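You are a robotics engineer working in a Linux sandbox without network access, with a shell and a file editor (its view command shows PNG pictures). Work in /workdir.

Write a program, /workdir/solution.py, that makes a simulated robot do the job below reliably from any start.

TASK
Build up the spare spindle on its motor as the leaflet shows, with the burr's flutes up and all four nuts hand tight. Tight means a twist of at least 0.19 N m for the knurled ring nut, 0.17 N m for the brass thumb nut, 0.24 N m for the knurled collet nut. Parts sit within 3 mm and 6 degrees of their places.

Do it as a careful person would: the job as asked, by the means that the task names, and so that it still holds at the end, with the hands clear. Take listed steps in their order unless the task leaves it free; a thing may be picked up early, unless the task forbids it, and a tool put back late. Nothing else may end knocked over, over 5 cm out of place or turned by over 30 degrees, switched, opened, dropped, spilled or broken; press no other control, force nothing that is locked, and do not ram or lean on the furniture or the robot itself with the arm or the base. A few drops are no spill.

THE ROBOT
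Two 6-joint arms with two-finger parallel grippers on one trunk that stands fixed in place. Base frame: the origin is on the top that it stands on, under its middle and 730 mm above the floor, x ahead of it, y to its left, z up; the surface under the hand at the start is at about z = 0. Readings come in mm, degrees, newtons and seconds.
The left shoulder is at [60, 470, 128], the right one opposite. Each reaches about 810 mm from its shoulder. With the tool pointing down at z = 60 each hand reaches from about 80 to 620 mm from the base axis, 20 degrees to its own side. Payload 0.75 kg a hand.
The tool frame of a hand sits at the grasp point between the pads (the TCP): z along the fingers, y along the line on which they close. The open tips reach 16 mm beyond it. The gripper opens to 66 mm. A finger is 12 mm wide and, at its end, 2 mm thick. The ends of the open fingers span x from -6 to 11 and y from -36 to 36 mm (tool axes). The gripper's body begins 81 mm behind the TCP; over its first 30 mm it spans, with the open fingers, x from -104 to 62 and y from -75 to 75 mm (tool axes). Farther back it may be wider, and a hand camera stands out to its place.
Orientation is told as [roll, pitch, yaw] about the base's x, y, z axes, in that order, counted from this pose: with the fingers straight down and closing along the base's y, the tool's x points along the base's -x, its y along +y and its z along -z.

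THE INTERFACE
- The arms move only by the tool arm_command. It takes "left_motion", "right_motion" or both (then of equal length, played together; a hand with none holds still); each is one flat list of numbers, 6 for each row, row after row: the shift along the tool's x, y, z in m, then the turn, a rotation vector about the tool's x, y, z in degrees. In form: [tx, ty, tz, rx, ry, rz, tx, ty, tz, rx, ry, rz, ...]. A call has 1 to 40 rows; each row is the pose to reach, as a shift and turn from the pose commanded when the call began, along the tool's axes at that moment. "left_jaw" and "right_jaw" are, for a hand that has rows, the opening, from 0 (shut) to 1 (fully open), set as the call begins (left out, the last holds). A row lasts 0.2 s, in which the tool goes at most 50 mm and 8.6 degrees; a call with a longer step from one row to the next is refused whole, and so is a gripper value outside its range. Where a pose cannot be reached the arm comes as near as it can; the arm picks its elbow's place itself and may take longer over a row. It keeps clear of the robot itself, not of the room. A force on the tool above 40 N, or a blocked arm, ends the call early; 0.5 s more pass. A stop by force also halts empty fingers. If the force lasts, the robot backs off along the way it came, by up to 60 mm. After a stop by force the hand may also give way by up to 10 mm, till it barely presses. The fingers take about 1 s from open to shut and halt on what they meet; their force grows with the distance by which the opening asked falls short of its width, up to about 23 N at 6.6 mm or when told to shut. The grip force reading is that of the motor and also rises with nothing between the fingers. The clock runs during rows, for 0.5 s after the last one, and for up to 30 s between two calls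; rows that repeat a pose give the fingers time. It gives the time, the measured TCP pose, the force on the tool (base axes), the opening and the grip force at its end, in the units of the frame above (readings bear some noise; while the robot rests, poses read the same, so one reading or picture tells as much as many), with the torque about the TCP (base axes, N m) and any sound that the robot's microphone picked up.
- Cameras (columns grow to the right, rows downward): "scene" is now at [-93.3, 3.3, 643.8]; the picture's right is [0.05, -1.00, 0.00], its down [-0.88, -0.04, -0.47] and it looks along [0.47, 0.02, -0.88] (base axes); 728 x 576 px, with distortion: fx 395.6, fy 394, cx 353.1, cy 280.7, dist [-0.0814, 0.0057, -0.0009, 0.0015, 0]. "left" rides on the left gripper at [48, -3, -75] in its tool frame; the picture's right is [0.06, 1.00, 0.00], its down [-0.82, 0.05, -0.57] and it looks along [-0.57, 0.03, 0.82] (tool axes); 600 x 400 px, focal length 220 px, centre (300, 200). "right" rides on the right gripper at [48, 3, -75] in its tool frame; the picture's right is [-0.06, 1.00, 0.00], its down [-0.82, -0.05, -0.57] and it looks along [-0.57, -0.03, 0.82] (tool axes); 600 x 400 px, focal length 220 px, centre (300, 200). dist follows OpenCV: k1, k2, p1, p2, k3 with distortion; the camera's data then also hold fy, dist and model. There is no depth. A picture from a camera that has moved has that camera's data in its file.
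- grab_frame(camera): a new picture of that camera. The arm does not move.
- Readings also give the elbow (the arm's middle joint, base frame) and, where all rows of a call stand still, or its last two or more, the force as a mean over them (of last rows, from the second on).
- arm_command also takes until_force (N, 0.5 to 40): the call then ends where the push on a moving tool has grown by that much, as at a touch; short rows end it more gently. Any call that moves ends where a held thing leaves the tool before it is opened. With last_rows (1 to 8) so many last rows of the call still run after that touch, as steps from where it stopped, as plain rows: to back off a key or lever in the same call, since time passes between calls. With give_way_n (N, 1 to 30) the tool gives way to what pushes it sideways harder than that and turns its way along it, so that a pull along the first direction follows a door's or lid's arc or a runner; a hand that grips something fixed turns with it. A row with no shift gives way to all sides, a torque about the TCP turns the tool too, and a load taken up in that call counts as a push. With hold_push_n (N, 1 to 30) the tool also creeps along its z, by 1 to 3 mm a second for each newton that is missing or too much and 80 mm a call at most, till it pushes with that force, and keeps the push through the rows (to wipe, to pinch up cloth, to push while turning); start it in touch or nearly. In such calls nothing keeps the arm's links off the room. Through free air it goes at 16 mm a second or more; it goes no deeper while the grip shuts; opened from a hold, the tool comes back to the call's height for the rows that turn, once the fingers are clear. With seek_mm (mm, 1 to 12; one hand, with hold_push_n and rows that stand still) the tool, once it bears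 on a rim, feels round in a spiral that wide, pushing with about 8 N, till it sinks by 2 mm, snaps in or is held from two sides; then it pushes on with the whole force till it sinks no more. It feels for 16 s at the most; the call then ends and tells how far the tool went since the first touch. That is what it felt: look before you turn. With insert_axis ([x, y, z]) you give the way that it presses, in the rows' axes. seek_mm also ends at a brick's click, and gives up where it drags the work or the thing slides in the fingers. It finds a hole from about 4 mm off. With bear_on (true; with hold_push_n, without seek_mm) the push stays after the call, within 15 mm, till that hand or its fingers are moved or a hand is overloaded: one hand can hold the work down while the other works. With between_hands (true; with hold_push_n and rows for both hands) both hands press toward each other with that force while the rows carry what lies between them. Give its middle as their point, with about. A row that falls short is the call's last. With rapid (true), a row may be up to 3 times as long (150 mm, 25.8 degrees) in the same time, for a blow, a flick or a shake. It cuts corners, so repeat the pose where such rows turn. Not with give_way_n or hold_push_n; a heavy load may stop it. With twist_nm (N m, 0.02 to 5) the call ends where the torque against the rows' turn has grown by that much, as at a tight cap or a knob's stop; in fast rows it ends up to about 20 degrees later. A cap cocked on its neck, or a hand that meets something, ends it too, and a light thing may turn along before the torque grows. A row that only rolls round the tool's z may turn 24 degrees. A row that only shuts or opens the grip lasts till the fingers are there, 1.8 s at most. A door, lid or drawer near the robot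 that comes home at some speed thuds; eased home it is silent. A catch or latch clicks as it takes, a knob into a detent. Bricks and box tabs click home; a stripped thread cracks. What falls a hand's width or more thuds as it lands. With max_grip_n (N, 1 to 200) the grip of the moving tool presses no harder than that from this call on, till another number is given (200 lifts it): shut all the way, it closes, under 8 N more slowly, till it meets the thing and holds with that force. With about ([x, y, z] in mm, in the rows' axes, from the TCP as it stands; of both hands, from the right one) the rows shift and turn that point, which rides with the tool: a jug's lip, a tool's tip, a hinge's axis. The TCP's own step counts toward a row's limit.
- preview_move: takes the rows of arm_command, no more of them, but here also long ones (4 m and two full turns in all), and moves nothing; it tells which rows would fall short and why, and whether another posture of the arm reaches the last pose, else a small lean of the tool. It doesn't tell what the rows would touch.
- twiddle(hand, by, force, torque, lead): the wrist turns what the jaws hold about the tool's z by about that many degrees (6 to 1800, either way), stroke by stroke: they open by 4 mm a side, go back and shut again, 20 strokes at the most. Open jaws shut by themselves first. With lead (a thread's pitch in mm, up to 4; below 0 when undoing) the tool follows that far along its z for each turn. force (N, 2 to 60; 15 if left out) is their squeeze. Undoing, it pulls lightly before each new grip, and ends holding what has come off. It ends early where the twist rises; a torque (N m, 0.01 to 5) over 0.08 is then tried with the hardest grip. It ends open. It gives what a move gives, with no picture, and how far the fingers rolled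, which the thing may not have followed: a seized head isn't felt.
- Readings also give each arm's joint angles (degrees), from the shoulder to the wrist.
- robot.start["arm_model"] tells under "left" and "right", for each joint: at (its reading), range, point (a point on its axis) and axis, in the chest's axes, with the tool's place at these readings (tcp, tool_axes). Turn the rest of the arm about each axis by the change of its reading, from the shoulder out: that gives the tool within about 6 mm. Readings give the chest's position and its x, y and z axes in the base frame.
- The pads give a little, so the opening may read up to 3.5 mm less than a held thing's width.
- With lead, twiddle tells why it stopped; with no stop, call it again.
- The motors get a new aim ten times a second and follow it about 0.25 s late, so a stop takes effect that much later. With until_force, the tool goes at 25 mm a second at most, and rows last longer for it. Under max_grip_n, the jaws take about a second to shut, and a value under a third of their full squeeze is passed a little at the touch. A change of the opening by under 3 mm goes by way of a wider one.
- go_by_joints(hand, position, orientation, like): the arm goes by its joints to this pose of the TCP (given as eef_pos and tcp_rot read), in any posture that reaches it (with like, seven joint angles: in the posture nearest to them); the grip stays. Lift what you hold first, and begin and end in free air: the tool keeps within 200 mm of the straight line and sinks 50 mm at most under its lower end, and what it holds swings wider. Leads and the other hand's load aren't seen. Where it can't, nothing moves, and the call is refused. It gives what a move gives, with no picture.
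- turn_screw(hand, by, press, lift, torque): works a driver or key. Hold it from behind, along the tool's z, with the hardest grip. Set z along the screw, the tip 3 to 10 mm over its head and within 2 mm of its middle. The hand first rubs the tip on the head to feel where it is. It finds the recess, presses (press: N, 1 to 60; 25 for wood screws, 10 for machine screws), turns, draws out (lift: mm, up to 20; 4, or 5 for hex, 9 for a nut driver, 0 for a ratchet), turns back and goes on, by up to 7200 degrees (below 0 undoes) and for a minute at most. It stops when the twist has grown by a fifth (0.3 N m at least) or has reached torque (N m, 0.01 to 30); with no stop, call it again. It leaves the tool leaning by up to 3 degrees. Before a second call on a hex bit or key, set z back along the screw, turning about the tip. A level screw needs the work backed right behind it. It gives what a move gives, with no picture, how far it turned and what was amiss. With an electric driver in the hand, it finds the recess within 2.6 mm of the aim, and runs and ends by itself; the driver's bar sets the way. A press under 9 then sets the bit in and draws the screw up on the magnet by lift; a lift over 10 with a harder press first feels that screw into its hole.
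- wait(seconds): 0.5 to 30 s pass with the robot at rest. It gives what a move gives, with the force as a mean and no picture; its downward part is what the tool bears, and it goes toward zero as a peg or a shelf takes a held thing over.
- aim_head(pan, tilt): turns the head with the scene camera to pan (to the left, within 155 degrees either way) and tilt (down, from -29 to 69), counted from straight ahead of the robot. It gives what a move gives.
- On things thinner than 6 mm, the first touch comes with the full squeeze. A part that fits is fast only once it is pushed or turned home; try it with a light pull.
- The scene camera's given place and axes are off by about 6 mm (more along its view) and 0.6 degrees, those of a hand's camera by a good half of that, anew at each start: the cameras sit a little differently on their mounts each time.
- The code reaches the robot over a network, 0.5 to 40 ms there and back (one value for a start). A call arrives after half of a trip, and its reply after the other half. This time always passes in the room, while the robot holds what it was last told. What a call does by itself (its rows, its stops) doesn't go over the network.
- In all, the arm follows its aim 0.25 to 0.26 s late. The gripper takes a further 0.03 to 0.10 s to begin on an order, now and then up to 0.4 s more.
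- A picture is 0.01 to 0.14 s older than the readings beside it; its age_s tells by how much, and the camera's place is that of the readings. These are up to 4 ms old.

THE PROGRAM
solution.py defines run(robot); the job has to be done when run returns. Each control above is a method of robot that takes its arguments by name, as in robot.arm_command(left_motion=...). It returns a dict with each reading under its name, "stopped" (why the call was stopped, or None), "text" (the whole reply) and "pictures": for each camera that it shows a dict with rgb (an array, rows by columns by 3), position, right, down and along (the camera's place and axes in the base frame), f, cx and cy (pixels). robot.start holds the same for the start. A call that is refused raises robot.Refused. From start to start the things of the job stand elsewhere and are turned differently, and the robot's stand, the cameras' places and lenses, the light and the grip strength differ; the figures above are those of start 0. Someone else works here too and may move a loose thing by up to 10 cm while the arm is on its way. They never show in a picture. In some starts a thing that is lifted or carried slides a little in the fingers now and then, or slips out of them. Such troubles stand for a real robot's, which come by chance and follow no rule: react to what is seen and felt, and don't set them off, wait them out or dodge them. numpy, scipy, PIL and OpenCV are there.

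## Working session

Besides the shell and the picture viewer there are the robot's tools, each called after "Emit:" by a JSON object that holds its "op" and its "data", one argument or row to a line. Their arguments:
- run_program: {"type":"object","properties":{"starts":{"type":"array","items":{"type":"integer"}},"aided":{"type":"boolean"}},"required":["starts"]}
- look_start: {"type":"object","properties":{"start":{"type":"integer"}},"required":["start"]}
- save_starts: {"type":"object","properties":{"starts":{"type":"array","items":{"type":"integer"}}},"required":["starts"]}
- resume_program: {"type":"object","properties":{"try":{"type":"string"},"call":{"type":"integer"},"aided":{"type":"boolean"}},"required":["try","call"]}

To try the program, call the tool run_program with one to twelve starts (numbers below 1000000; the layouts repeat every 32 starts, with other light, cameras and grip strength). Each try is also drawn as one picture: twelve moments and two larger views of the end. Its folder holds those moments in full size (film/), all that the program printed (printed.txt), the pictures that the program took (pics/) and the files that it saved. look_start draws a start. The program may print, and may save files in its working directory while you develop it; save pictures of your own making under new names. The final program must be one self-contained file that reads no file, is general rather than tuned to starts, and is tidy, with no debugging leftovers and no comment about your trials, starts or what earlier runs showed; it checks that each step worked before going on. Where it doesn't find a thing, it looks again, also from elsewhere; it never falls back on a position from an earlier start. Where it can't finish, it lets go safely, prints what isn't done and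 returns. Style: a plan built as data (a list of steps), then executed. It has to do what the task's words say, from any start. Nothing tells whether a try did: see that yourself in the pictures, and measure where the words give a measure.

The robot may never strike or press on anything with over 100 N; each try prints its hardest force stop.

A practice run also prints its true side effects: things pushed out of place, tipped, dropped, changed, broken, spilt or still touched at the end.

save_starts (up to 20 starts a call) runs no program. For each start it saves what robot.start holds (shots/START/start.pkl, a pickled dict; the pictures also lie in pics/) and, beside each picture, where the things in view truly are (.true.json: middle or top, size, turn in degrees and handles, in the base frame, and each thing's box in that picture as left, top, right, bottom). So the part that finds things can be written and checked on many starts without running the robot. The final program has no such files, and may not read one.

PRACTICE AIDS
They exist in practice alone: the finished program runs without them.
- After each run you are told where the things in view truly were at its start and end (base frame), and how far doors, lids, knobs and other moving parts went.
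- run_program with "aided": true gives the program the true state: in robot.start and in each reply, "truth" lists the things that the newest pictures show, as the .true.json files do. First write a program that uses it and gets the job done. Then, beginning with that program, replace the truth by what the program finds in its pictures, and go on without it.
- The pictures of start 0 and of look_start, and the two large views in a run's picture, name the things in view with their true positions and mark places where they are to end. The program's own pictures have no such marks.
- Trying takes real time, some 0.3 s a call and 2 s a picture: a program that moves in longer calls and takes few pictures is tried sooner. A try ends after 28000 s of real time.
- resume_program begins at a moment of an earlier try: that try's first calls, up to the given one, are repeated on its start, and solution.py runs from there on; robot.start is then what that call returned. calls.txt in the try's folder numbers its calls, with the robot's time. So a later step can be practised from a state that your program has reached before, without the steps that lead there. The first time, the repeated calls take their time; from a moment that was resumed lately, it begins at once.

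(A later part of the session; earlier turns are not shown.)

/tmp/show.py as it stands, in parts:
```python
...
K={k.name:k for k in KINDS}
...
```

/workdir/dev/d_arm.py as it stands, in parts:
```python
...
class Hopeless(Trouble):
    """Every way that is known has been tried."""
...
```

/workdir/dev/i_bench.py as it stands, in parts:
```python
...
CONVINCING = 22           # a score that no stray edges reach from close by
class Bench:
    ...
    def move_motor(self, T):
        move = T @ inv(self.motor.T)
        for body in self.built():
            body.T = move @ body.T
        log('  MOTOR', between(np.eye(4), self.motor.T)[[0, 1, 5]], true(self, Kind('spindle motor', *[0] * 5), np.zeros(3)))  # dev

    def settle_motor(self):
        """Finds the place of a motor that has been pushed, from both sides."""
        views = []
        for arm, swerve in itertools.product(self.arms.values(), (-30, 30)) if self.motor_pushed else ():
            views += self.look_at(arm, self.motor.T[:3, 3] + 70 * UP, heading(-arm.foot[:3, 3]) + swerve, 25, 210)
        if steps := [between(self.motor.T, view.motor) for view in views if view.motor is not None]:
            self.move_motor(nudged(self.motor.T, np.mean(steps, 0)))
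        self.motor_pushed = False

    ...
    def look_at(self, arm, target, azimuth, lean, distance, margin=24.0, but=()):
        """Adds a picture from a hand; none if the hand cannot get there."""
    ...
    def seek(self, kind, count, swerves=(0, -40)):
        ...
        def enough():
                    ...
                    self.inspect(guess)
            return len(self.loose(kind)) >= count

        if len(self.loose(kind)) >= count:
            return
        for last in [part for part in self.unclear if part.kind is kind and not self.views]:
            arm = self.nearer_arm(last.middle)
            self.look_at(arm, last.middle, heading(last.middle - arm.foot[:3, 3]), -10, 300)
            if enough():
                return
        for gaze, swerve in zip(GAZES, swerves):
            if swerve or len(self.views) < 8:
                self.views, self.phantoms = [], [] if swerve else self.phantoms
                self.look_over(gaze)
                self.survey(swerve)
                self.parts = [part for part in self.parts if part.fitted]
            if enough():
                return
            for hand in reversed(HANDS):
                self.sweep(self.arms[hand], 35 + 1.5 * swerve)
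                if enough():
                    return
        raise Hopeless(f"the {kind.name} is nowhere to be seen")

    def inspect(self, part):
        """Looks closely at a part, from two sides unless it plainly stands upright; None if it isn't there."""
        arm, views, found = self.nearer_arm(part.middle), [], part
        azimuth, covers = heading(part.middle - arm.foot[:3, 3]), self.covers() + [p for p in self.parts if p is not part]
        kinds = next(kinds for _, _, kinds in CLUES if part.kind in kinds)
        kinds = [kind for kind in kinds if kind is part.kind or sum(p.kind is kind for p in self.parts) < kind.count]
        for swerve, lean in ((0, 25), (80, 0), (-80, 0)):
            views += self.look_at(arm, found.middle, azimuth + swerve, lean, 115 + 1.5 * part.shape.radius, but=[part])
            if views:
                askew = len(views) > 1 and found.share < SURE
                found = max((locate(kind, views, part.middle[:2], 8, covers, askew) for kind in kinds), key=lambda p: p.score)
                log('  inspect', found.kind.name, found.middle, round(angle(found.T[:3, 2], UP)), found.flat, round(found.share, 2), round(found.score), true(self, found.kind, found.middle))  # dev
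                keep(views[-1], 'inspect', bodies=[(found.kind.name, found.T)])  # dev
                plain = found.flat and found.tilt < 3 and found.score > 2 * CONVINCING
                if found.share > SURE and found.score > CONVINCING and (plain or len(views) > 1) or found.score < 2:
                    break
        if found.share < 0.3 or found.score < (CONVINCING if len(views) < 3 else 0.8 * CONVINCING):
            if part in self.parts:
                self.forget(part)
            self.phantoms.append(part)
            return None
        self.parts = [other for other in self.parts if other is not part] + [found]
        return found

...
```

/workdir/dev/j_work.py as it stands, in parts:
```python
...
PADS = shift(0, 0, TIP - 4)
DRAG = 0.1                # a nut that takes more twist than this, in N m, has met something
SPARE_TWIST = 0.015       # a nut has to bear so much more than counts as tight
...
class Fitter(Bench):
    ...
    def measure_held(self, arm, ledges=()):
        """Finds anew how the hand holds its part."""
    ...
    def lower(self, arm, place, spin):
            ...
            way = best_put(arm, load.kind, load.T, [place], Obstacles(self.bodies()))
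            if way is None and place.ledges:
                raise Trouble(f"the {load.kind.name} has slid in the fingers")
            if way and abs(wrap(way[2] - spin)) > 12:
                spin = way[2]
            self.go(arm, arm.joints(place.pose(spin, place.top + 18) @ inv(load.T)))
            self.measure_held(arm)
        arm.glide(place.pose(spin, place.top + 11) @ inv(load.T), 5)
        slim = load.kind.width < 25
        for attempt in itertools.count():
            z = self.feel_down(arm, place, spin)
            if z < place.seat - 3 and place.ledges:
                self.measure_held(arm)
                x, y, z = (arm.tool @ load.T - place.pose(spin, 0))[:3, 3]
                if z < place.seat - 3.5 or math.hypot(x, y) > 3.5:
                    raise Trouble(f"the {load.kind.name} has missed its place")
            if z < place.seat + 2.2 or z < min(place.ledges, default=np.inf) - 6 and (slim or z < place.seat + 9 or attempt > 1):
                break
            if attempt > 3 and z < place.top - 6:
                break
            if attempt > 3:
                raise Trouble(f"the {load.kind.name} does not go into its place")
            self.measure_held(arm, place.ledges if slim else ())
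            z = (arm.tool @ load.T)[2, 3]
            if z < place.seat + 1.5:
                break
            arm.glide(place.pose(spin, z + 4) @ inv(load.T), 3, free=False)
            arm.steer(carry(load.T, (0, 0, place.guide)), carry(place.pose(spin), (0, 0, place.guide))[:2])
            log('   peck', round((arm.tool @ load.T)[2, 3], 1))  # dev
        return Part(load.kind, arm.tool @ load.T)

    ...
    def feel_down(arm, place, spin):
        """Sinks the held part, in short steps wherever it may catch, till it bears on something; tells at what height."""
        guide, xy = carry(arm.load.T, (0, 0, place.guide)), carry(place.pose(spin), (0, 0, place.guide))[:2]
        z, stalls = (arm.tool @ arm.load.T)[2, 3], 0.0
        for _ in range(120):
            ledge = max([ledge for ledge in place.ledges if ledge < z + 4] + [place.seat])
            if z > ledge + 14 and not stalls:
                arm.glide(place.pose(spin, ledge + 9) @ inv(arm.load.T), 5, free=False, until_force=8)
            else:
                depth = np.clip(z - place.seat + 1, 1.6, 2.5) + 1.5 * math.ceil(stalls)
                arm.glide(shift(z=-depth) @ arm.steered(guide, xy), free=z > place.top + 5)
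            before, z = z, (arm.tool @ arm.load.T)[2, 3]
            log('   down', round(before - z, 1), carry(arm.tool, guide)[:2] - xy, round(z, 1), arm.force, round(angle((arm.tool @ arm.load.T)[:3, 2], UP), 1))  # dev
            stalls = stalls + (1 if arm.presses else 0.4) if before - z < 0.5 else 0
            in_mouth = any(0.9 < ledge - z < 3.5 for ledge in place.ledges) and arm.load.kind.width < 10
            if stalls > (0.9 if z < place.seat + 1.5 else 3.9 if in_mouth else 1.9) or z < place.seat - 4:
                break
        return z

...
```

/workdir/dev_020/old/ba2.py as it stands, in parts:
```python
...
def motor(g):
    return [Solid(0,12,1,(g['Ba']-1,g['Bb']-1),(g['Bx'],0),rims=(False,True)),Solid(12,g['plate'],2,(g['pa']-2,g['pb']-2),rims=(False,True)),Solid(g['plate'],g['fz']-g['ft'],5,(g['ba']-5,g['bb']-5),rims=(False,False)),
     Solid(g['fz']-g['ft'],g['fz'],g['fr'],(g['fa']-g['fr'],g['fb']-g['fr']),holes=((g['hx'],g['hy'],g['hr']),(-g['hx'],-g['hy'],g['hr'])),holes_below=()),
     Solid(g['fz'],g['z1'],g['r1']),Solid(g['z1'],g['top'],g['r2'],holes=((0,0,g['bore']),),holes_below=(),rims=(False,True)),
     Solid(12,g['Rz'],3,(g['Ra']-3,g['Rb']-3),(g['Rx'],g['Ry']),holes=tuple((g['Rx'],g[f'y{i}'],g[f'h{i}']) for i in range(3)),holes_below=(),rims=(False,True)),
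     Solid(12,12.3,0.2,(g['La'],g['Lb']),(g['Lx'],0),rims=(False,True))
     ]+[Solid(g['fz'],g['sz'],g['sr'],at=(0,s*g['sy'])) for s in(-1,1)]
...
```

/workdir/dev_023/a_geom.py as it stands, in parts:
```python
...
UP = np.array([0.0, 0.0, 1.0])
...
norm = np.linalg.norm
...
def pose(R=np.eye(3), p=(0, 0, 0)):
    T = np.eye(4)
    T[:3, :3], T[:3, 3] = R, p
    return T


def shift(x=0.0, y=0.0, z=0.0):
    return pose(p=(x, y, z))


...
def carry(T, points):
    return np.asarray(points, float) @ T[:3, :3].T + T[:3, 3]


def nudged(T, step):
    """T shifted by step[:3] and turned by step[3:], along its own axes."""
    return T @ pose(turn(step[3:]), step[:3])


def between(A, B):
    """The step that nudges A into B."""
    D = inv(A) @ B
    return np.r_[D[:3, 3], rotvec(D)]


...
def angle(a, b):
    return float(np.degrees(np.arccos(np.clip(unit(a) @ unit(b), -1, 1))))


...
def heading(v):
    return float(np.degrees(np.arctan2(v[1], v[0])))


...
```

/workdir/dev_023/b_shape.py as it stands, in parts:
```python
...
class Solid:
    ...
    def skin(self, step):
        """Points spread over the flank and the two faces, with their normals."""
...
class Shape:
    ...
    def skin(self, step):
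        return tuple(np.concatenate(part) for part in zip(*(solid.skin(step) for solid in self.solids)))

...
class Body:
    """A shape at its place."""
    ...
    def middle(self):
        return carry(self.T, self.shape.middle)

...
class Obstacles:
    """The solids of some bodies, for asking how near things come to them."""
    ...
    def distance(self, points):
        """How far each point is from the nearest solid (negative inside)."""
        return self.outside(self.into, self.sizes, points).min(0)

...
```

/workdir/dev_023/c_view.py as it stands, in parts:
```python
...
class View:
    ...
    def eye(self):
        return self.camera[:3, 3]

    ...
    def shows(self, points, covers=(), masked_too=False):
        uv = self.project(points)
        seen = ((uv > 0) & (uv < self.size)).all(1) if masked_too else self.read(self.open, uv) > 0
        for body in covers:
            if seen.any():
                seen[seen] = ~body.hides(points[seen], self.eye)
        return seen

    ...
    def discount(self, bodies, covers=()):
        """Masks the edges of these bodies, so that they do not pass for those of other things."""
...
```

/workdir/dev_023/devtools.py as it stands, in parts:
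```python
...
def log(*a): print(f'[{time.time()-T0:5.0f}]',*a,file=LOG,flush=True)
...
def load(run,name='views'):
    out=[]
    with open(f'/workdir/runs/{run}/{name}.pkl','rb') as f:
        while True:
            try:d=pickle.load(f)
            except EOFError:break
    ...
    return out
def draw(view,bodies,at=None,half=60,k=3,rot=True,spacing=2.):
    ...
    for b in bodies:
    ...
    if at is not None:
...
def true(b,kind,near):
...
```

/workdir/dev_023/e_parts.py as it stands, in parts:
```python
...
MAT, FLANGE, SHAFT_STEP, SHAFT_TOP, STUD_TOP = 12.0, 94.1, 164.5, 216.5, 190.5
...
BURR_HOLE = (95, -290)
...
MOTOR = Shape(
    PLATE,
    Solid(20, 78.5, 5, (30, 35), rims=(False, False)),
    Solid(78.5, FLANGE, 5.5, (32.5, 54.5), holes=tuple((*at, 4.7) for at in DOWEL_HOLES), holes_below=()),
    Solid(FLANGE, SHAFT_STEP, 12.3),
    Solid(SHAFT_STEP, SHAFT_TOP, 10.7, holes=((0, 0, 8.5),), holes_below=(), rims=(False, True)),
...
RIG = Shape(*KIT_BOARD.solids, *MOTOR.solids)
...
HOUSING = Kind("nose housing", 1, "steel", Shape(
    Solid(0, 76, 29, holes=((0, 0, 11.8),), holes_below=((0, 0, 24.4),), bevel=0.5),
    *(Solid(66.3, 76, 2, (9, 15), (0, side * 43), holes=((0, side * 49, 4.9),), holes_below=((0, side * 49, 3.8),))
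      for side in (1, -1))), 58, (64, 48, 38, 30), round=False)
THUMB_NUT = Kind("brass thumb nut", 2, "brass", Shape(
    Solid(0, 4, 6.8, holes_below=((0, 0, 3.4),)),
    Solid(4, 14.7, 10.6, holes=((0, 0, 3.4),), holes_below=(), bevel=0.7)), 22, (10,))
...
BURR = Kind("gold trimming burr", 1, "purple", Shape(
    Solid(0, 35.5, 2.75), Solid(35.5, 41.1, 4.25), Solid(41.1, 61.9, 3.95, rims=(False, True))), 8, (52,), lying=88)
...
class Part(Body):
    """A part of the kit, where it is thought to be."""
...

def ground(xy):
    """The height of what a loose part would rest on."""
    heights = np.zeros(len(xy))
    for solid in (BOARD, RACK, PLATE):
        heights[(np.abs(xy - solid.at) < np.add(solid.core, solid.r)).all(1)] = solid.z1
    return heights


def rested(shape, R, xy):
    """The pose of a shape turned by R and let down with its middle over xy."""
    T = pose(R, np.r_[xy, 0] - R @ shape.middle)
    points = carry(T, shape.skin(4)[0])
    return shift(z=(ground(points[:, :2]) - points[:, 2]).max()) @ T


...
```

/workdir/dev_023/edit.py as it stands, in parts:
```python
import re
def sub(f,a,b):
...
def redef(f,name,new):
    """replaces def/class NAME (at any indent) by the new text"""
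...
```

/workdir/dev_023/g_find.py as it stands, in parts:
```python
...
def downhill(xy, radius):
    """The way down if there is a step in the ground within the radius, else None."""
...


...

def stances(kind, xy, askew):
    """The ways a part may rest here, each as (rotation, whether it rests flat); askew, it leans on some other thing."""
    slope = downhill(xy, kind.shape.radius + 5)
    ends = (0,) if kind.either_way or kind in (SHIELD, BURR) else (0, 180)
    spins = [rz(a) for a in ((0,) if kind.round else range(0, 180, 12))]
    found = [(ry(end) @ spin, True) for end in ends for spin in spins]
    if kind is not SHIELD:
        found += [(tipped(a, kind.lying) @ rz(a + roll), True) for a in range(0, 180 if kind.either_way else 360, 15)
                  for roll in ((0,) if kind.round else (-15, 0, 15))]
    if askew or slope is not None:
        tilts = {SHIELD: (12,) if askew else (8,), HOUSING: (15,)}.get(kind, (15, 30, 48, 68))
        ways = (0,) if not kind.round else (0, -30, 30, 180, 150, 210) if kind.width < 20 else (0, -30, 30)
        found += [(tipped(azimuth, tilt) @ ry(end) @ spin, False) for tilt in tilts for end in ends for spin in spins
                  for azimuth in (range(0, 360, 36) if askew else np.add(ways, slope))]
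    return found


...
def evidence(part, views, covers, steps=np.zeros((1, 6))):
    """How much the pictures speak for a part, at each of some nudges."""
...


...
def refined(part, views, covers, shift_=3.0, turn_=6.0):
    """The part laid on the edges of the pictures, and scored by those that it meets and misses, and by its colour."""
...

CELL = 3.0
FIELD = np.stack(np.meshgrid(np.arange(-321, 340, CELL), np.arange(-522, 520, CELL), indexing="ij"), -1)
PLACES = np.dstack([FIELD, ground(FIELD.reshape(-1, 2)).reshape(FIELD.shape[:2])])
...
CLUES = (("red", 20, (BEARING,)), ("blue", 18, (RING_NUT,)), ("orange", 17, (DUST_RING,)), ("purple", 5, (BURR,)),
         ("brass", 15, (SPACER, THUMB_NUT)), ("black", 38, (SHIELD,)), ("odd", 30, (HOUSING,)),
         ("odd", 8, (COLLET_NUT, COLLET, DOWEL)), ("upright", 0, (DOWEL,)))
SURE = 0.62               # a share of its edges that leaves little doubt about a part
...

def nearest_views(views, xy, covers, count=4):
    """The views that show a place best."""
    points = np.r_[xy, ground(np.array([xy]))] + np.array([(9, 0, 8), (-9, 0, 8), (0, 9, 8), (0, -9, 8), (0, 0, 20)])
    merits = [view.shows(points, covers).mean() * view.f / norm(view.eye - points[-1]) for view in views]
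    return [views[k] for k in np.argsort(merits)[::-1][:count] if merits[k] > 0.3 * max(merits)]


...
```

```bash
cd /workdir/dev && export OPENBLAS_NUM_THREADS=1 && python - <<'E'
from edit import *
# doubtful seats
sub('j_work.py','''        slim = load.kind.width < 25
        for attempt in itertools.count():
            z = self.feel_down(arm, place, spin)
''','''        slim = load.kind.width < 25
        for attempt in itertools.count():
            z = self.feel_down(arm, place, spin)
            doubtful = slim and attempt < 2 and any(ledge - z < MOUTH for ledge in place.ledges)
''')
sub('j_work.py','''            if z < place.seat + 2.2 or z < min(place.ledges, default=np.inf) - 6 and (slim or z < place.seat + 9 or attempt > 1):
                break
''','''            if z < place.seat + 2.2 and not doubtful:
                break
            if z < min(place.ledges, default=np.inf) - 6 and (slim or z < place.seat + 9 or attempt > 1):
                break
''')
sub('j_work.py','''            self.measure_held(arm, place.ledges if slim else ())
            z = (arm.tool @ load.T)[2, 3]
            if z < place.seat + 1.5:
                break
''','''            self.measure_held(arm, [ledge for ledge in place.ledges if slim and z > ledge - 1.3])
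            z = (arm.tool @ load.T)[2, 3]
            if z < place.seat + 1.5 and not doubtful:
                break
''')
sub('j_work.py','0.9 < ledge - z < 3.5 for','0.9 < ledge - z < MOUTH for')
sub('j_work.py','''DRAG = 0.1 ''','''MOUTH = 3.6               # a slim part that stalls less than this below a ledge may hang on its chamfer
DRAG = 0.1 ''')
# level floors, loose refit
sub('e_parts.py','''def rested(shape, R, xy):
    """The pose of a shape turned by R and let down with its middle over xy."""
    T = pose(R, np.r_[xy, 0] - R @ shape.middle)
    points = carry(T, shape.skin(4)[0])
    return shift(z=(ground(points[:, :2]) - points[:, 2]).max()) @ T''','''def rested(shape, R, xy, floor=0.0):
    """The pose of a shape turned by R and let down with its middle over xy."""
    T = pose(R, np.r_[xy, 0] - R @ shape.middle)
    points = carry(T, shape.skin(4)[0])
    return shift(z=(ground(points[:, :2], floor) - points[:, 2]).max()) @ T''')
sub('e_parts.py','''def ground(xy):
    """The height of what a loose part would rest on."""''','''def ground(xy, floor=0.0):
    """The height of what a loose part would rest on, unless a floor lies above that."""''')
sub('e_parts.py','''    return heights
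''','''    return np.maximum(heights, floor)
''')
redef('g_find.py','locate','''
def locate(kind, views, xy, radius, covers, askew=False, floor=0.0):
    """The likeliest pose of a part of this kind near xy; the views come with the best one first."""
    span = np.arange(-radius, radius + 0.1, max(1.5, radius / 8))
    grid = np.array([(x, y, z) for x in span for y in span for z in (0, -4, 4)])
    slope, rough = None if floor else downhill(xy, kind.shape.radius + 5), []
    for R, flat in stances(kind, slope, askew):
        part = Part(kind, rested(kind.shape, R, xy, floor))
        ways = grid[::3] if flat else grid
        if flat:
            ways = np.c_[ways[:, :2], ground(xy + ways[:, :2], floor) - carry(part.T, kind.shape.skin(4)[0])[:, 2].min()]
        scores = evidence(part, views[:3], (), np.c_[ways @ R, np.zeros_like(ways)])
        rough.append((scores.max(), shift(*ways[scores.argmax()]) @ part.T, flat))
    rough.sort(key=lambda entry: -entry[0])
    chosen = [(shift(*BURR_HOLE, MAT), False)] if kind is BURR and norm(np.subtract(xy, BURR_HOLE)) < radius + 15 else []
    for _, T, flat in rough:
        if all(angle(T[:3, 2], S[:3, 2]) > 25 or not kind.round and angle(T[:3, 0], S[:3, 0]) > 15 for S, _ in chosen):
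            if len(chosen) < (6 if flat and abs(T[2, 2]) > 0.99 else 4):
                chosen.append((T, flat))
    near = np.array(list(itertools.product(*np.linspace(kind.shape.low - 8, kind.shape.high + 8, 4).T)))
    near = carry(chosen[0][0], near)
    covers = [body for body in covers if any(view.shows(near, [body]).sum() < view.shows(near).sum() for view in views)]
    best = max((refined(Part(kind, T, flat), views, covers) for T, flat in chosen), key=lambda part: part.score)
    if best.flat and best.share < SURE and (askew or slope is not None):
        best = max(best, refined(Part(kind, best.T, False), views, covers), key=lambda part: part.score)
    return best
''')
sub('g_find.py','''def stances(kind, xy, askew):
    """The ways a part may rest here, each as (rotation, whether it rests flat); askew, it leans on some other thing."""
    slope = downhill(xy, kind.shape.radius + 5)
''','''def stances(kind, slope, askew):
    """The ways a part may rest, as (rotation, whether it rests flat): also down a slope, or askew on some other thing."""
''')
sub('g_find.py','''CELL = 3.0
''','''def perches(bodies):
    """Points on the level tops of these bodies where a part that was dropped may stay."""
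    obstacles, found = Obstacles(bodies), []
    for body in bodies:
        points, normals = body.shape.skin(6)
        points = carry(body.T, points[normals[:, 2] > 0.9])
        for point in points[(points[:, 2] > FLANGE - 1) & (obstacles.distance(points + 5 * UP) > 4.5)]:
            if all(norm((point - other) * (1, 1, 5)) > 15 for other in found):
                found.append(point)
    return found


CELL = 3.0
''')
sub('i_bench.py','''                askew = len(views) > 1 and found.share < SURE
''','''                askew = len(views) > 1 and found.share < SURE and props.distance(found.middle[None])[0] < found.shape.radius
''')
sub('i_bench.py','''        kinds = next(kinds for _, _, kinds in CLUES''','''        props = Obstacles([body for body in covers if body is not self.board])
        kinds = next(kinds for _, _, kinds in CLUES''')
sub('i_bench.py','''        raise Hopeless(f"the {kind.name} is nowhere to be seen")
''','''            if len(self.built()) > 1 or not self.views[0:0]:
                pass
        raise Hopeless(f"the {kind.name} is nowhere to be seen")
''') if False else None
sub('i_bench.py','''                if enough():
                    return
        raise Hopeless(f"the {kind.name} is nowhere to be seen")
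''','''                if enough():
                    return
            if part := self.fallen_on_motor(kind):
                self.parts.append(part)
                return
        raise Hopeless(f"the {kind.name} is nowhere to be seen")

    def fallen_on_motor(self, kind):
        """A part of this kind that lies somewhere on top of the motor, or None."""
        built, views = self.built(), self.look_round_motor(130, 5)
        for view in views:
            view.discount(built)
        options = [locate(kind, near, at[:2], 10, built, floor=at[2])
                   for at in perches(built) if (near := nearest_views(views, at[:2], built, floor=at[2]))]
        log('  perched', *[(p.middle.round(), round(p.tilt), round(p.share, 2), round(p.score)) for p in sorted(options, key=lambda p: -p.score)[:3]], true(self, kind, np.array([0, 0, 150])))  # dev
        options = [part for part in options if part.share > 0.5 and part.score > CONVINCING and not any(map(part.meets, built))]
        return max(options, key=lambda part: part.score, default=None)
''')
redef('i_bench.py','settle_motor','''
    def look_round_motor(self, height, lean):
        return [view for arm, swerve in itertools.product(self.arms.values(), (-30, 30))
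                for view in self.look_at(arm, self.motor.T[:3, 3] + height * UP, heading(-arm.foot[:3, 3]) + swerve, lean, 210)]

    def settle_motor(self):
        """Finds the place of a motor that has been pushed, from both sides."""
        views = self.look_round_motor(70, 25) if self.motor_pushed else []
        if steps := [between(self.motor.T, view.motor) for view in views if view.motor is not None]:
            self.move_motor(nudged(self.motor.T, np.mean(steps, 0)))
        self.motor_pushed = False
''')
sub('g_find.py','''def nearest_views(views, xy, covers, count=4):''','''def nearest_views(views, xy, covers, count=4, floor=0.0):''')
sub('g_find.py','''np.r_[xy, ground(np.array([xy]))] +''','''np.r_[xy, ground(np.array([xy]), floor)] +''')
E
cat > /tmp/a.py <<'E'
from show import *
import time
V=load('023_start45');I=[v for v in V if v.tag=='inspect' and v.d['bodies'][0][0]=='nose housing'][:3]
for n in (1,2,3):
    p=locate(HOUSING,I[:n],np.array((-135,253.)),8,[Body(RIG,np.eye(4))]);print(n,p.middle,p.tilt,p.flat,p.share,p.score)
L=load('023_start100','looks');L=[v for v in L if v.d['n']>566 and norm(v.eye-(0,-40,190))<240];print([(v.d['n'],v.eye.round()) for v in L])
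B=[Body(MOTOR,np.eye(4))]+[Part(K[n],T) for n,T,f in L[0].d['covers'] if f]
for v in L:v.discount(B)
P=perches(B);print(len(P),np.round(P).tolist());t=time.time()
O=[locate(THUMB_NUT,near,at[:2],10,B,floor=at[2]) for at in P if (near:=nearest_views(L,at[:2],B,floor=at[2]))]
for p in sorted(O,key=lambda p:-p.score)[:6]:print(p.middle.round(1),round(p.tilt),p.T[:3,2].round(2),round(p.share,2),round(p.score),any(map(p.meets,B)))
print(time.time()-t)
p=max(O,key=lambda p:p.score)
grid([draw(v,[p],p.middle,60,3) for v in L[:6]],3)
E
cd /tmp && timeout 500 python /tmp/a.py
```

```text
1 [-135.55  253.26   33.45] 80.89610845666573 False 0.8223770260810852 101.66076246739189
2 [-135.71  253.38   33.55] 82.36036408811887 False 0.7978023290634155 180.90410468620803
3 [-135.66  253.4    33.11] 82.50286956574892 False 0.8415604829788208 276.97535260225834
[(572, array([ -58., -157.,  297.])), (585, array([119., 137., 225.])), (588, array([ -35., -203.,  333.])), (590, array([-124., -228.,  247.])), (596, array([  99., -177.,  232.])), (598, array([-182.,  -69.,  179.])), (608, array([ -68., -197.,  179.])), (610, array([  56., -161.,  180.])), (612, array([ 144., -101.,  183.])), (615, array([-183.,   70.,  173.])), (627, array([ 56., 155., 174.])), (629, array([ 96.,  23., 191.])), (645, array([ -75., -167.,  334.])), (651, array([  83., -242.,  250.])), (653, array([  58., -159.,  231.])), (655, array([-157.,  -89.,  180.])), (665, array([  -1., -261.,  178.])), (667, array([ 112., -235.,  179.])), (669, array([ 128., -101.,  182.])), (672, array([-157.,   92.,  174.])), (686, array([124.,  99., 174.])), (689, array([ -59., -156.,  297.])), (691, array([-181.,  -68.,  181.])), (701, array([ -69., -197.,  179.])), (703, array([  57., -160.,  179.])), (705, array([ 144., -102.,  183.])),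 (708, array([-183.,   69.,  172.])), (720, array([ 56., 154., 174.])), (722, array([ 95.,  22., 191.])), (738, array([ -76., -165.,  333.])), (744, array([  83., -243.,  251.])), (746, array([  58., -159.,  230.])), (748, array([-157.,  -90.,  179.])), (758, array([  -2., -259.,  179.])), (760, array([ 113., -235.,  179.])), (762, array([ 128., -101.,  182.])), (765, array([-157.,   91.,  173.])), (779, array([122., 101., 174.]))]
35 [[0.0, -49.0, 190.0], [28.0, 28.0, 112.0], [-28.0, -28.0, 112.0], [-32.0, -54.0, 104.0], [-32.0, -36.0, 104.0], [-32.0, -18.0, 104.0], [-32.0, 12.0, 104.0], [-32.0, 30.0, 104.0], [-32.0, 48.0, 104.0], [-15.0, -54.0, 104.0], [-15.0, -36.0, 104.0], [-15.0, 36.0, 104.0], [-15.0, 54.0, 104.0], [3.0, -42.0, 104.0], [3.0, 36.0, 104.0], [9.0, 54.0, 104.0], [15.0, -54.0, 104.0], [20.0, -36.0, 104.0], [20.0, 36.0, 104.0], [26.0, 54.0, 104.0], [32.0, -54.0, 104.0], [32.0, -24.0, 104.0], [32.0, 12.0, 104.0], [-23.0, -12.0, 180.0], [-23.0, 6.0, 180.0], [-17.0, 23.0, 180.0], [-12.0, -23.0, 180.0], [0.0, 17.0, 180.0], [6.0, -23.0, 180.0], [17.0, -12.0, 180.0], [17.0, 6.0, 180.0], [17.0, 23.0, 180.0], [-6.0, -54.0, 180.0], [-6.0, -37.0, 180.0], [-5.0, 44.0, 195.0]]
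[ -3.9 -31.8 190.4] 90 [ 0.13 -0.99  0.  ] 0.73 61 False
[ -3.5 -31.9 190.4] 90 [ 0.1 -1.   0. ] 0.68 57 False
[ -1.8 -32.8 190.4] 90 [-0.87 -0.48  0.  ] 0.6 54 False
[ -4.7 -33.6 190.5] 90 [ 0.34 -0.94 -0.  ] 0.5 41 False
[ -7.4 -42.6 197.9] 180 [ 0.  0. -1.] 0.45 37 False
[  4.2 -26.1 190.4] 90 [-0.69 -0.72  0.  ] 0.45 18 False
24.94070529937744
```

```bash
cd /workdir; ls; ls dev; wc -l dev/[a-k]_*.py
```

```text
__pycache__
dev
dev_016
dev_018
dev_020
dev_021
dev_023
mont.py
pics
runs
shots
solution.py
start0
tab.py
tab2.py
__pycache__
a_geom.py
b_shape.py
build.py
c_view.py
d_arm.py
data.py
devtools.py
e_parts.py
edit.py
exp_seq.py
f_plan.py
findtest.py
findtest2.py
fittest.py
g_find.py
h_grip.py
i_bench.py
j_work.py
k_main.py
kin0.py
layouts
mreplay.py
old
plantest.py
poses.pkl
replay.py
resid.py
runner.txt
shapefit.py
truth.py
why.py
   101 dev/a_geom.py
   222 dev/b_shape.py
   187 dev/c_view.py
   384 dev/d_arm.py
   113 dev/e_parts.py
   146 dev/f_plan.py
   260 dev/g_find.py
   225 dev/h_grip.py
   268 dev/i_bench.py
   417 dev/j_work.py
    44 dev/k_main.py
  2367 total
```

```bash
cd /workdir; cat dev/k_main.py; cat dev/build.py; cat dev/f_plan.py
```

```text
from j_work import *

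# ---------------------------------------------------------------- the job

ON_SHAFT = (SHAFT_TOP, SHAFT_STEP)
EITHER_END = range(0, 360, 180)
THUMB_THREAD = Thread(pitch=1.0, home=180, twist=0.17, clear=6.5, slack=2.8, at_once=True)

PLAN = [
    Step(DOWEL, Place(DOWEL_HOLES[0], 82, (FLANGE,))),
    Step(DOWEL, Place(DOWEL_HOLES[1], 82, (FLANGE,))),
    Step(SHIELD, Place((0, 0), FLANGE, (SHAFT_TOP, STUD_TOP, SHAFT_STEP, 112), turns=EITHER_END)),
    Step(BEARING, Place((0, 0), 116, ON_SHAFT)),
    Step(SPACER, Place((0, 0), 128, ON_SHAFT)),
    Step(BEARING, Place((0, 0), 144, ON_SHAFT)),
    Step(RING_NUT, Place((0, 0), 161, ON_SHAFT), Thread(pitch=1.5, home=156, twist=0.19, clear=4.5, slack=2.2)),
    Step(HOUSING, Place((0, 0), 104, (SHAFT_TOP, 156, 148, 128, 116), guide=30, turns=EITHER_END)),
    Step(THUMB_NUT, Place(STUDS[0], 186, (STUD_TOP,)), THUMB_THREAD, snug=True),
    Step(THUMB_NUT, Place(STUDS[1], 186, (STUD_TOP,)), THUMB_THREAD),
    Step(THUMB_NUT, Place(STUDS[0], 186, (STUD_TOP,)), THUMB_THREAD),
    Step(DUST_RING, Place((0, 0), 180, (SHAFT_TOP,))),
    Step(COLLET, Place((0, 0), 201.8, (SHAFT_TOP,))),
    Step(BURR, Place((0, 0), 200.8, (228.5,))),
    Step(COLLET_NUT, Place((0, 0), 212.5, (263, 243, SHAFT_TOP), guide=20),
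         Thread(pitch=1.5, home=207.7, twist=0.24, clear=7, slack=3.5)),
]


def run(robot):
    fitter, to_do = None, list(PLAN)
    try:
        fitter = Fitter(robot)
        fitter.take_stock()
        while to_do:
            fitter.carry_out(to_do[0])
            del to_do[0]
    except (Trouble, robot.Refused) as trouble:
        print(f"Stopped: {trouble}.")
    if fitter:
        fitter.stand_clear()
    if to_do:
        print("Not done: " + ", ".join(dict.fromkeys(step.kind.name for step in to_do)) + ".")
    else:
        print("The spindle is built up.")
"""build.py dev|final [steps] -> /workdir/solution.py"""
import sys,re,os
os.chdir('/workdir/dev')
F='a_geom b_shape c_view d_arm e_parts f_plan g_find h_grip i_bench j_work k_main'.split()
def text(dev):
    out=[]
    for f in F:
        L=[l for l in open(f+'.py').read().split('\n') if not re.match(r'from [a-k]_\w+ import \*',l) and (dev or not l.endswith('# dev'))]
        out.append('\n'.join(L).strip('\n'))
    return re.sub(r'\n{4,}','\n\n\n','\n\n\n'.join(out))+'\n'
if sys.argv[1]=='final':
    open('/workdir/solution.py','w').write(text(False))
else:
    d=open('devtools.py').read();d=d[:d.index('def seed(b)')]
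    d='\n'.join(l for l in d.split('\n') if not l.startswith(('from k_main','import a_geom','sys.path.insert')))
    extra=open(sys.argv[2]).read() if len(sys.argv)>2 else ''
    open('/workdir/solution.py','w').write(text(True)+d+open('runner.txt').read()+extra)
from e_parts import *

# ---------------------------------------------------------------- moving among things


def facing(azimuth, lean, at=(0, 0, 0)):
    """A tool pose whose camera looks along the azimuth, its fingers leaning that way from straight down."""
    return pose(rz(azimuth) @ ry(-lean) @ DOWN, at)


BALLS = np.r_[[30] * 3, 38, [32] * 5, 42, 45]


def arm_room(arm, q, obstacles):
    """The room round the upper arm and the forearm, which are covered with balls."""
    waist, lift, bend = (q + arm.errors[JOINTS])[:3]
    ahead = level(waist)
    upper, offset, fore = (ahead * math.sin(a) + UP * math.cos(a) for a in np.radians([lift, lift + 90, lift + bend]))
    balls = np.r_[np.outer((0.6, 0.8, 1), UPPER_ARM * upper),
                  UPPER_ARM * upper + ELBOW_OFFSET * offset + np.outer(np.arange(8) / 7, FOREARM * fore)]
    return (obstacles.distance(carry(arm.foot, balls)) - BALLS).min()


def clearance(arm, q, obstacles, within=30.0):
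    """The room round an arm in a posture, with what it holds."""
    T = arm.tool_at(q)
    rooms = [obstacles.room(cloud, T, within) for cloud in hand_clouds(2 * round(arm.gap / 2))]
    if arm.load:
        rooms.append(obstacles.room(arm.load.shape.cloud, T @ arm.load.T, within))
    return min(*rooms, arm_room(arm, q, obstacles) + 15)


def postures(stations, spacing=36.0):
    """Postures from station to station, about `spacing` mm of the hand's way apart."""
    path = []
    for a, b in itertools.pairwise(stations):
        A, B = (link_poses(np.eye(4), q)[-1] for q in (a, b))
        way = max(norm(A[:3, 3] - B[:3, 3]), 5.0 * np.abs(b - a).max(), 5.0 * norm(between(A, B)[3:]))
        count = max(1, math.ceil(way / spacing))
        path += [a + (b - a) * (k + 1) / count for k in range(count)]
    return path


def raised(arm, q, height):
    """The posture with the tool lifted to a height, drawn in and tipped forward as far as that needs."""
    T = arm.tool_at(q)
    if T[2, 3] >= height:
        return q
    inward = -level(heading(T[:3, 3] - arm.foot[:3, 3]))
    for back, tip in sorted(itertools.product((0, 30, 70, 120, 180), (0, 15, 30, 50)), key=lambda v: v[0] + 3 * v[1]):
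        R = turn(np.cross(UP, inward) * tip) @ T[:3, :3]
        up = arm.joints(pose(R, np.r_[T[:2, 3], height] + back * inward), 1)
        if joint_room(up) > 0 and np.abs(up - q).max() < 110:
            return up
    return q


def explore(start, goal, is_free):
    """Stations between two postures, from a tree of free moves grown out of each; None if the trees do not meet."""
    random, trees = np.random.default_rng(0), ([[start]], [[goal]])
    for attempt in range(600):
        growing, other = trees[::1 - 2 * (attempt % 2)]
        branch = growing[random.integers(len(growing))]
        q = branch[-1] + random.normal(size=6) * 0.05 ** random.random() * (25, 20, 20, 35, 30, 50)
        if joint_room(q) > 0 and is_free([branch[-1], q]):
            growing.append(branch + [q])
            nearest = min(other, key=lambda branch: norm((branch[-1] - q) * (3, 3, 2, 1, 1, 0.5)))
            if is_free([q, nearest[-1]]):
                stations = (growing[-1] + nearest[::-1])[::1 - 2 * (attempt % 2)]
                for k in range(len(stations) - 2, 0, -1):
                    if is_free([stations[k - 1], stations[k + 1]]):
                        del stations[k]
                return stations
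    return None


def route(arm, goal, bodies, margin=22.0):
    """A path of postures to the goal that keeps off the bodies."""
    start, obstacles = arm.q, Obstacles(bodies)
    ends = [(arm.tool_at(q)[:3, 3], clearance(arm, q, obstacles, margin)) for q in (start, goal)]

    def lack(stations, enough, growth=0.25):
        """The worst share of the room wanted that is lacking on the way; it is not followed up beyond `enough`."""
        worst = 0.0
        for q in postures(stations, 18):
            at = arm.tool_at(q)[:3, 3]
            need = min([margin] + [room - 1.0 + growth * norm(at - end) for end, room in ends])
            worst = max(worst, (need - clearance(arm, q, obstacles, margin)) / max(need, 1.0))
            if worst >= enough:
                break
        return worst

    ways = [[start, goal]]
    for height in (130, 190, 250, 310, 370, 430):
        up, down = raised(arm, start, height), raised(arm, goal, height)
        rest = raised(arm, np.array([(start[0] + goal[0]) / 2, -20, 110, 0, 90, (start[5] + goal[5]) / 2]), height)
        ways += [[start, up, goal], [start, down, goal], [start, up, down, goal], [start, up, rest, down, goal]]
    ways = [[q for k, q in enumerate(way) if k == 0 or q is not way[k - 1]] for way in ways]
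    best, least = None, 0.6
    for way in sorted({np.array(way).tobytes(): way for way in ways}.values(), key=lambda way: len(postures(way))):
        if least > 0 and (worst := lack(way, least)) < least:
            best, least = way, worst
    if least > 0.35:
        best = explore(start, goal, lambda way: lack(way, 0.3) < 0.3) or best
    best = best or explore(start, goal, lambda way: lack(way, 0.4, 0.06) < 0.4)
    if best is None:
        raise Trouble(f"no free way for the {arm.hand} arm")
    *path, a, b = [start] + postures(best)
    return (path + [a])[1:] + [a + (b - a) * share for share in (0.6, 0.9, 1.0)]


def hand_room(arm, T, gaps, obstacles):
    """The room round the fingertips, and that round the rest of the hand and the arm."""
    tips, rest = (obstacles.room(cloud, T, 10) for cloud in hand_clouds(*gaps))
    return tips, min(rest, arm_room(arm, arm.rough_joints(T), obstacles) - 5)


def way_out(arm, T, gap, bodies):
    """A pose to which the open hand can back straight away from T, with room there to open it fully."""
    obstacles, best = Obstacles(bodies), (-np.inf, T)
    needs = np.minimum(hand_room(arm, T, (gap,), obstacles), 3) - 0.5
    options = itertools.product((50, 75, 35), (0, 20, -20, 45, -45, 70, -70, 90), (0, 15, 30))
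    for length, slant, lean in sorted(options, key=lambda v: abs(v[0] - 55) + abs(v[1]) + 1.5 * v[2]):
        move = np.r_[ry(-slant) @ (0, 0, -length), 0, -lean, 0]
        poses = [nudged(T, move * share) for share in (0.08, 0.16, 0.3, 0.45, 0.6, 0.8, 1.0)]
        if min(joint_room(arm.joints(P, 1)) for P in poses[4::2]) > 0:
            merit = min(min(hand_room(arm, poses[-1], (JAW,), obstacles)) / 8 - 1,
                        min((hand_room(arm, P, (gap,), obstacles) - needs).min() for P in poses))
            if merit >= 0:
                return poses[-1]
            best = max(best, (merit, poses[-1]), key=lambda entry: entry[0])
    return best[1]


def viewpoint(arm, target, bodies, azimuth, lean, distance, margin=30.0):
    """A posture, near the wish, from which the hand's camera has the target in plain view."""
    ray, obstacles = np.array([-0.33, 0.0, 0.944]), Obstacles(bodies)
    options = itertools.product((0, 20, -20, 40, -40, 70, -70, 100, -100), (0, 12, -12, 25, -25, 40, -40, 55), (0, 35, 80, 130))
    for swerve, tip, back in sorted(options, key=lambda v: abs(v[0]) + 1.5 * abs(v[1]) + 0.6 * v[2]):
        T = facing(azimuth + swerve, lean + tip, target) @ pose(p=-arm.lens[:3, 3] - ray * (distance + back))
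        q = arm.joints(T, 1)
        if joint_room(q) > 3 and clearance(arm, q, obstacles, margin) >= margin - 0.01:
            eye = carry(T, arm.lens[:3, 3])
            if not any(body.hides(np.array([target + 22 * unit(eye - target)]), eye)[0] for body in bodies):
                return arm.joints(T)
    return None
```

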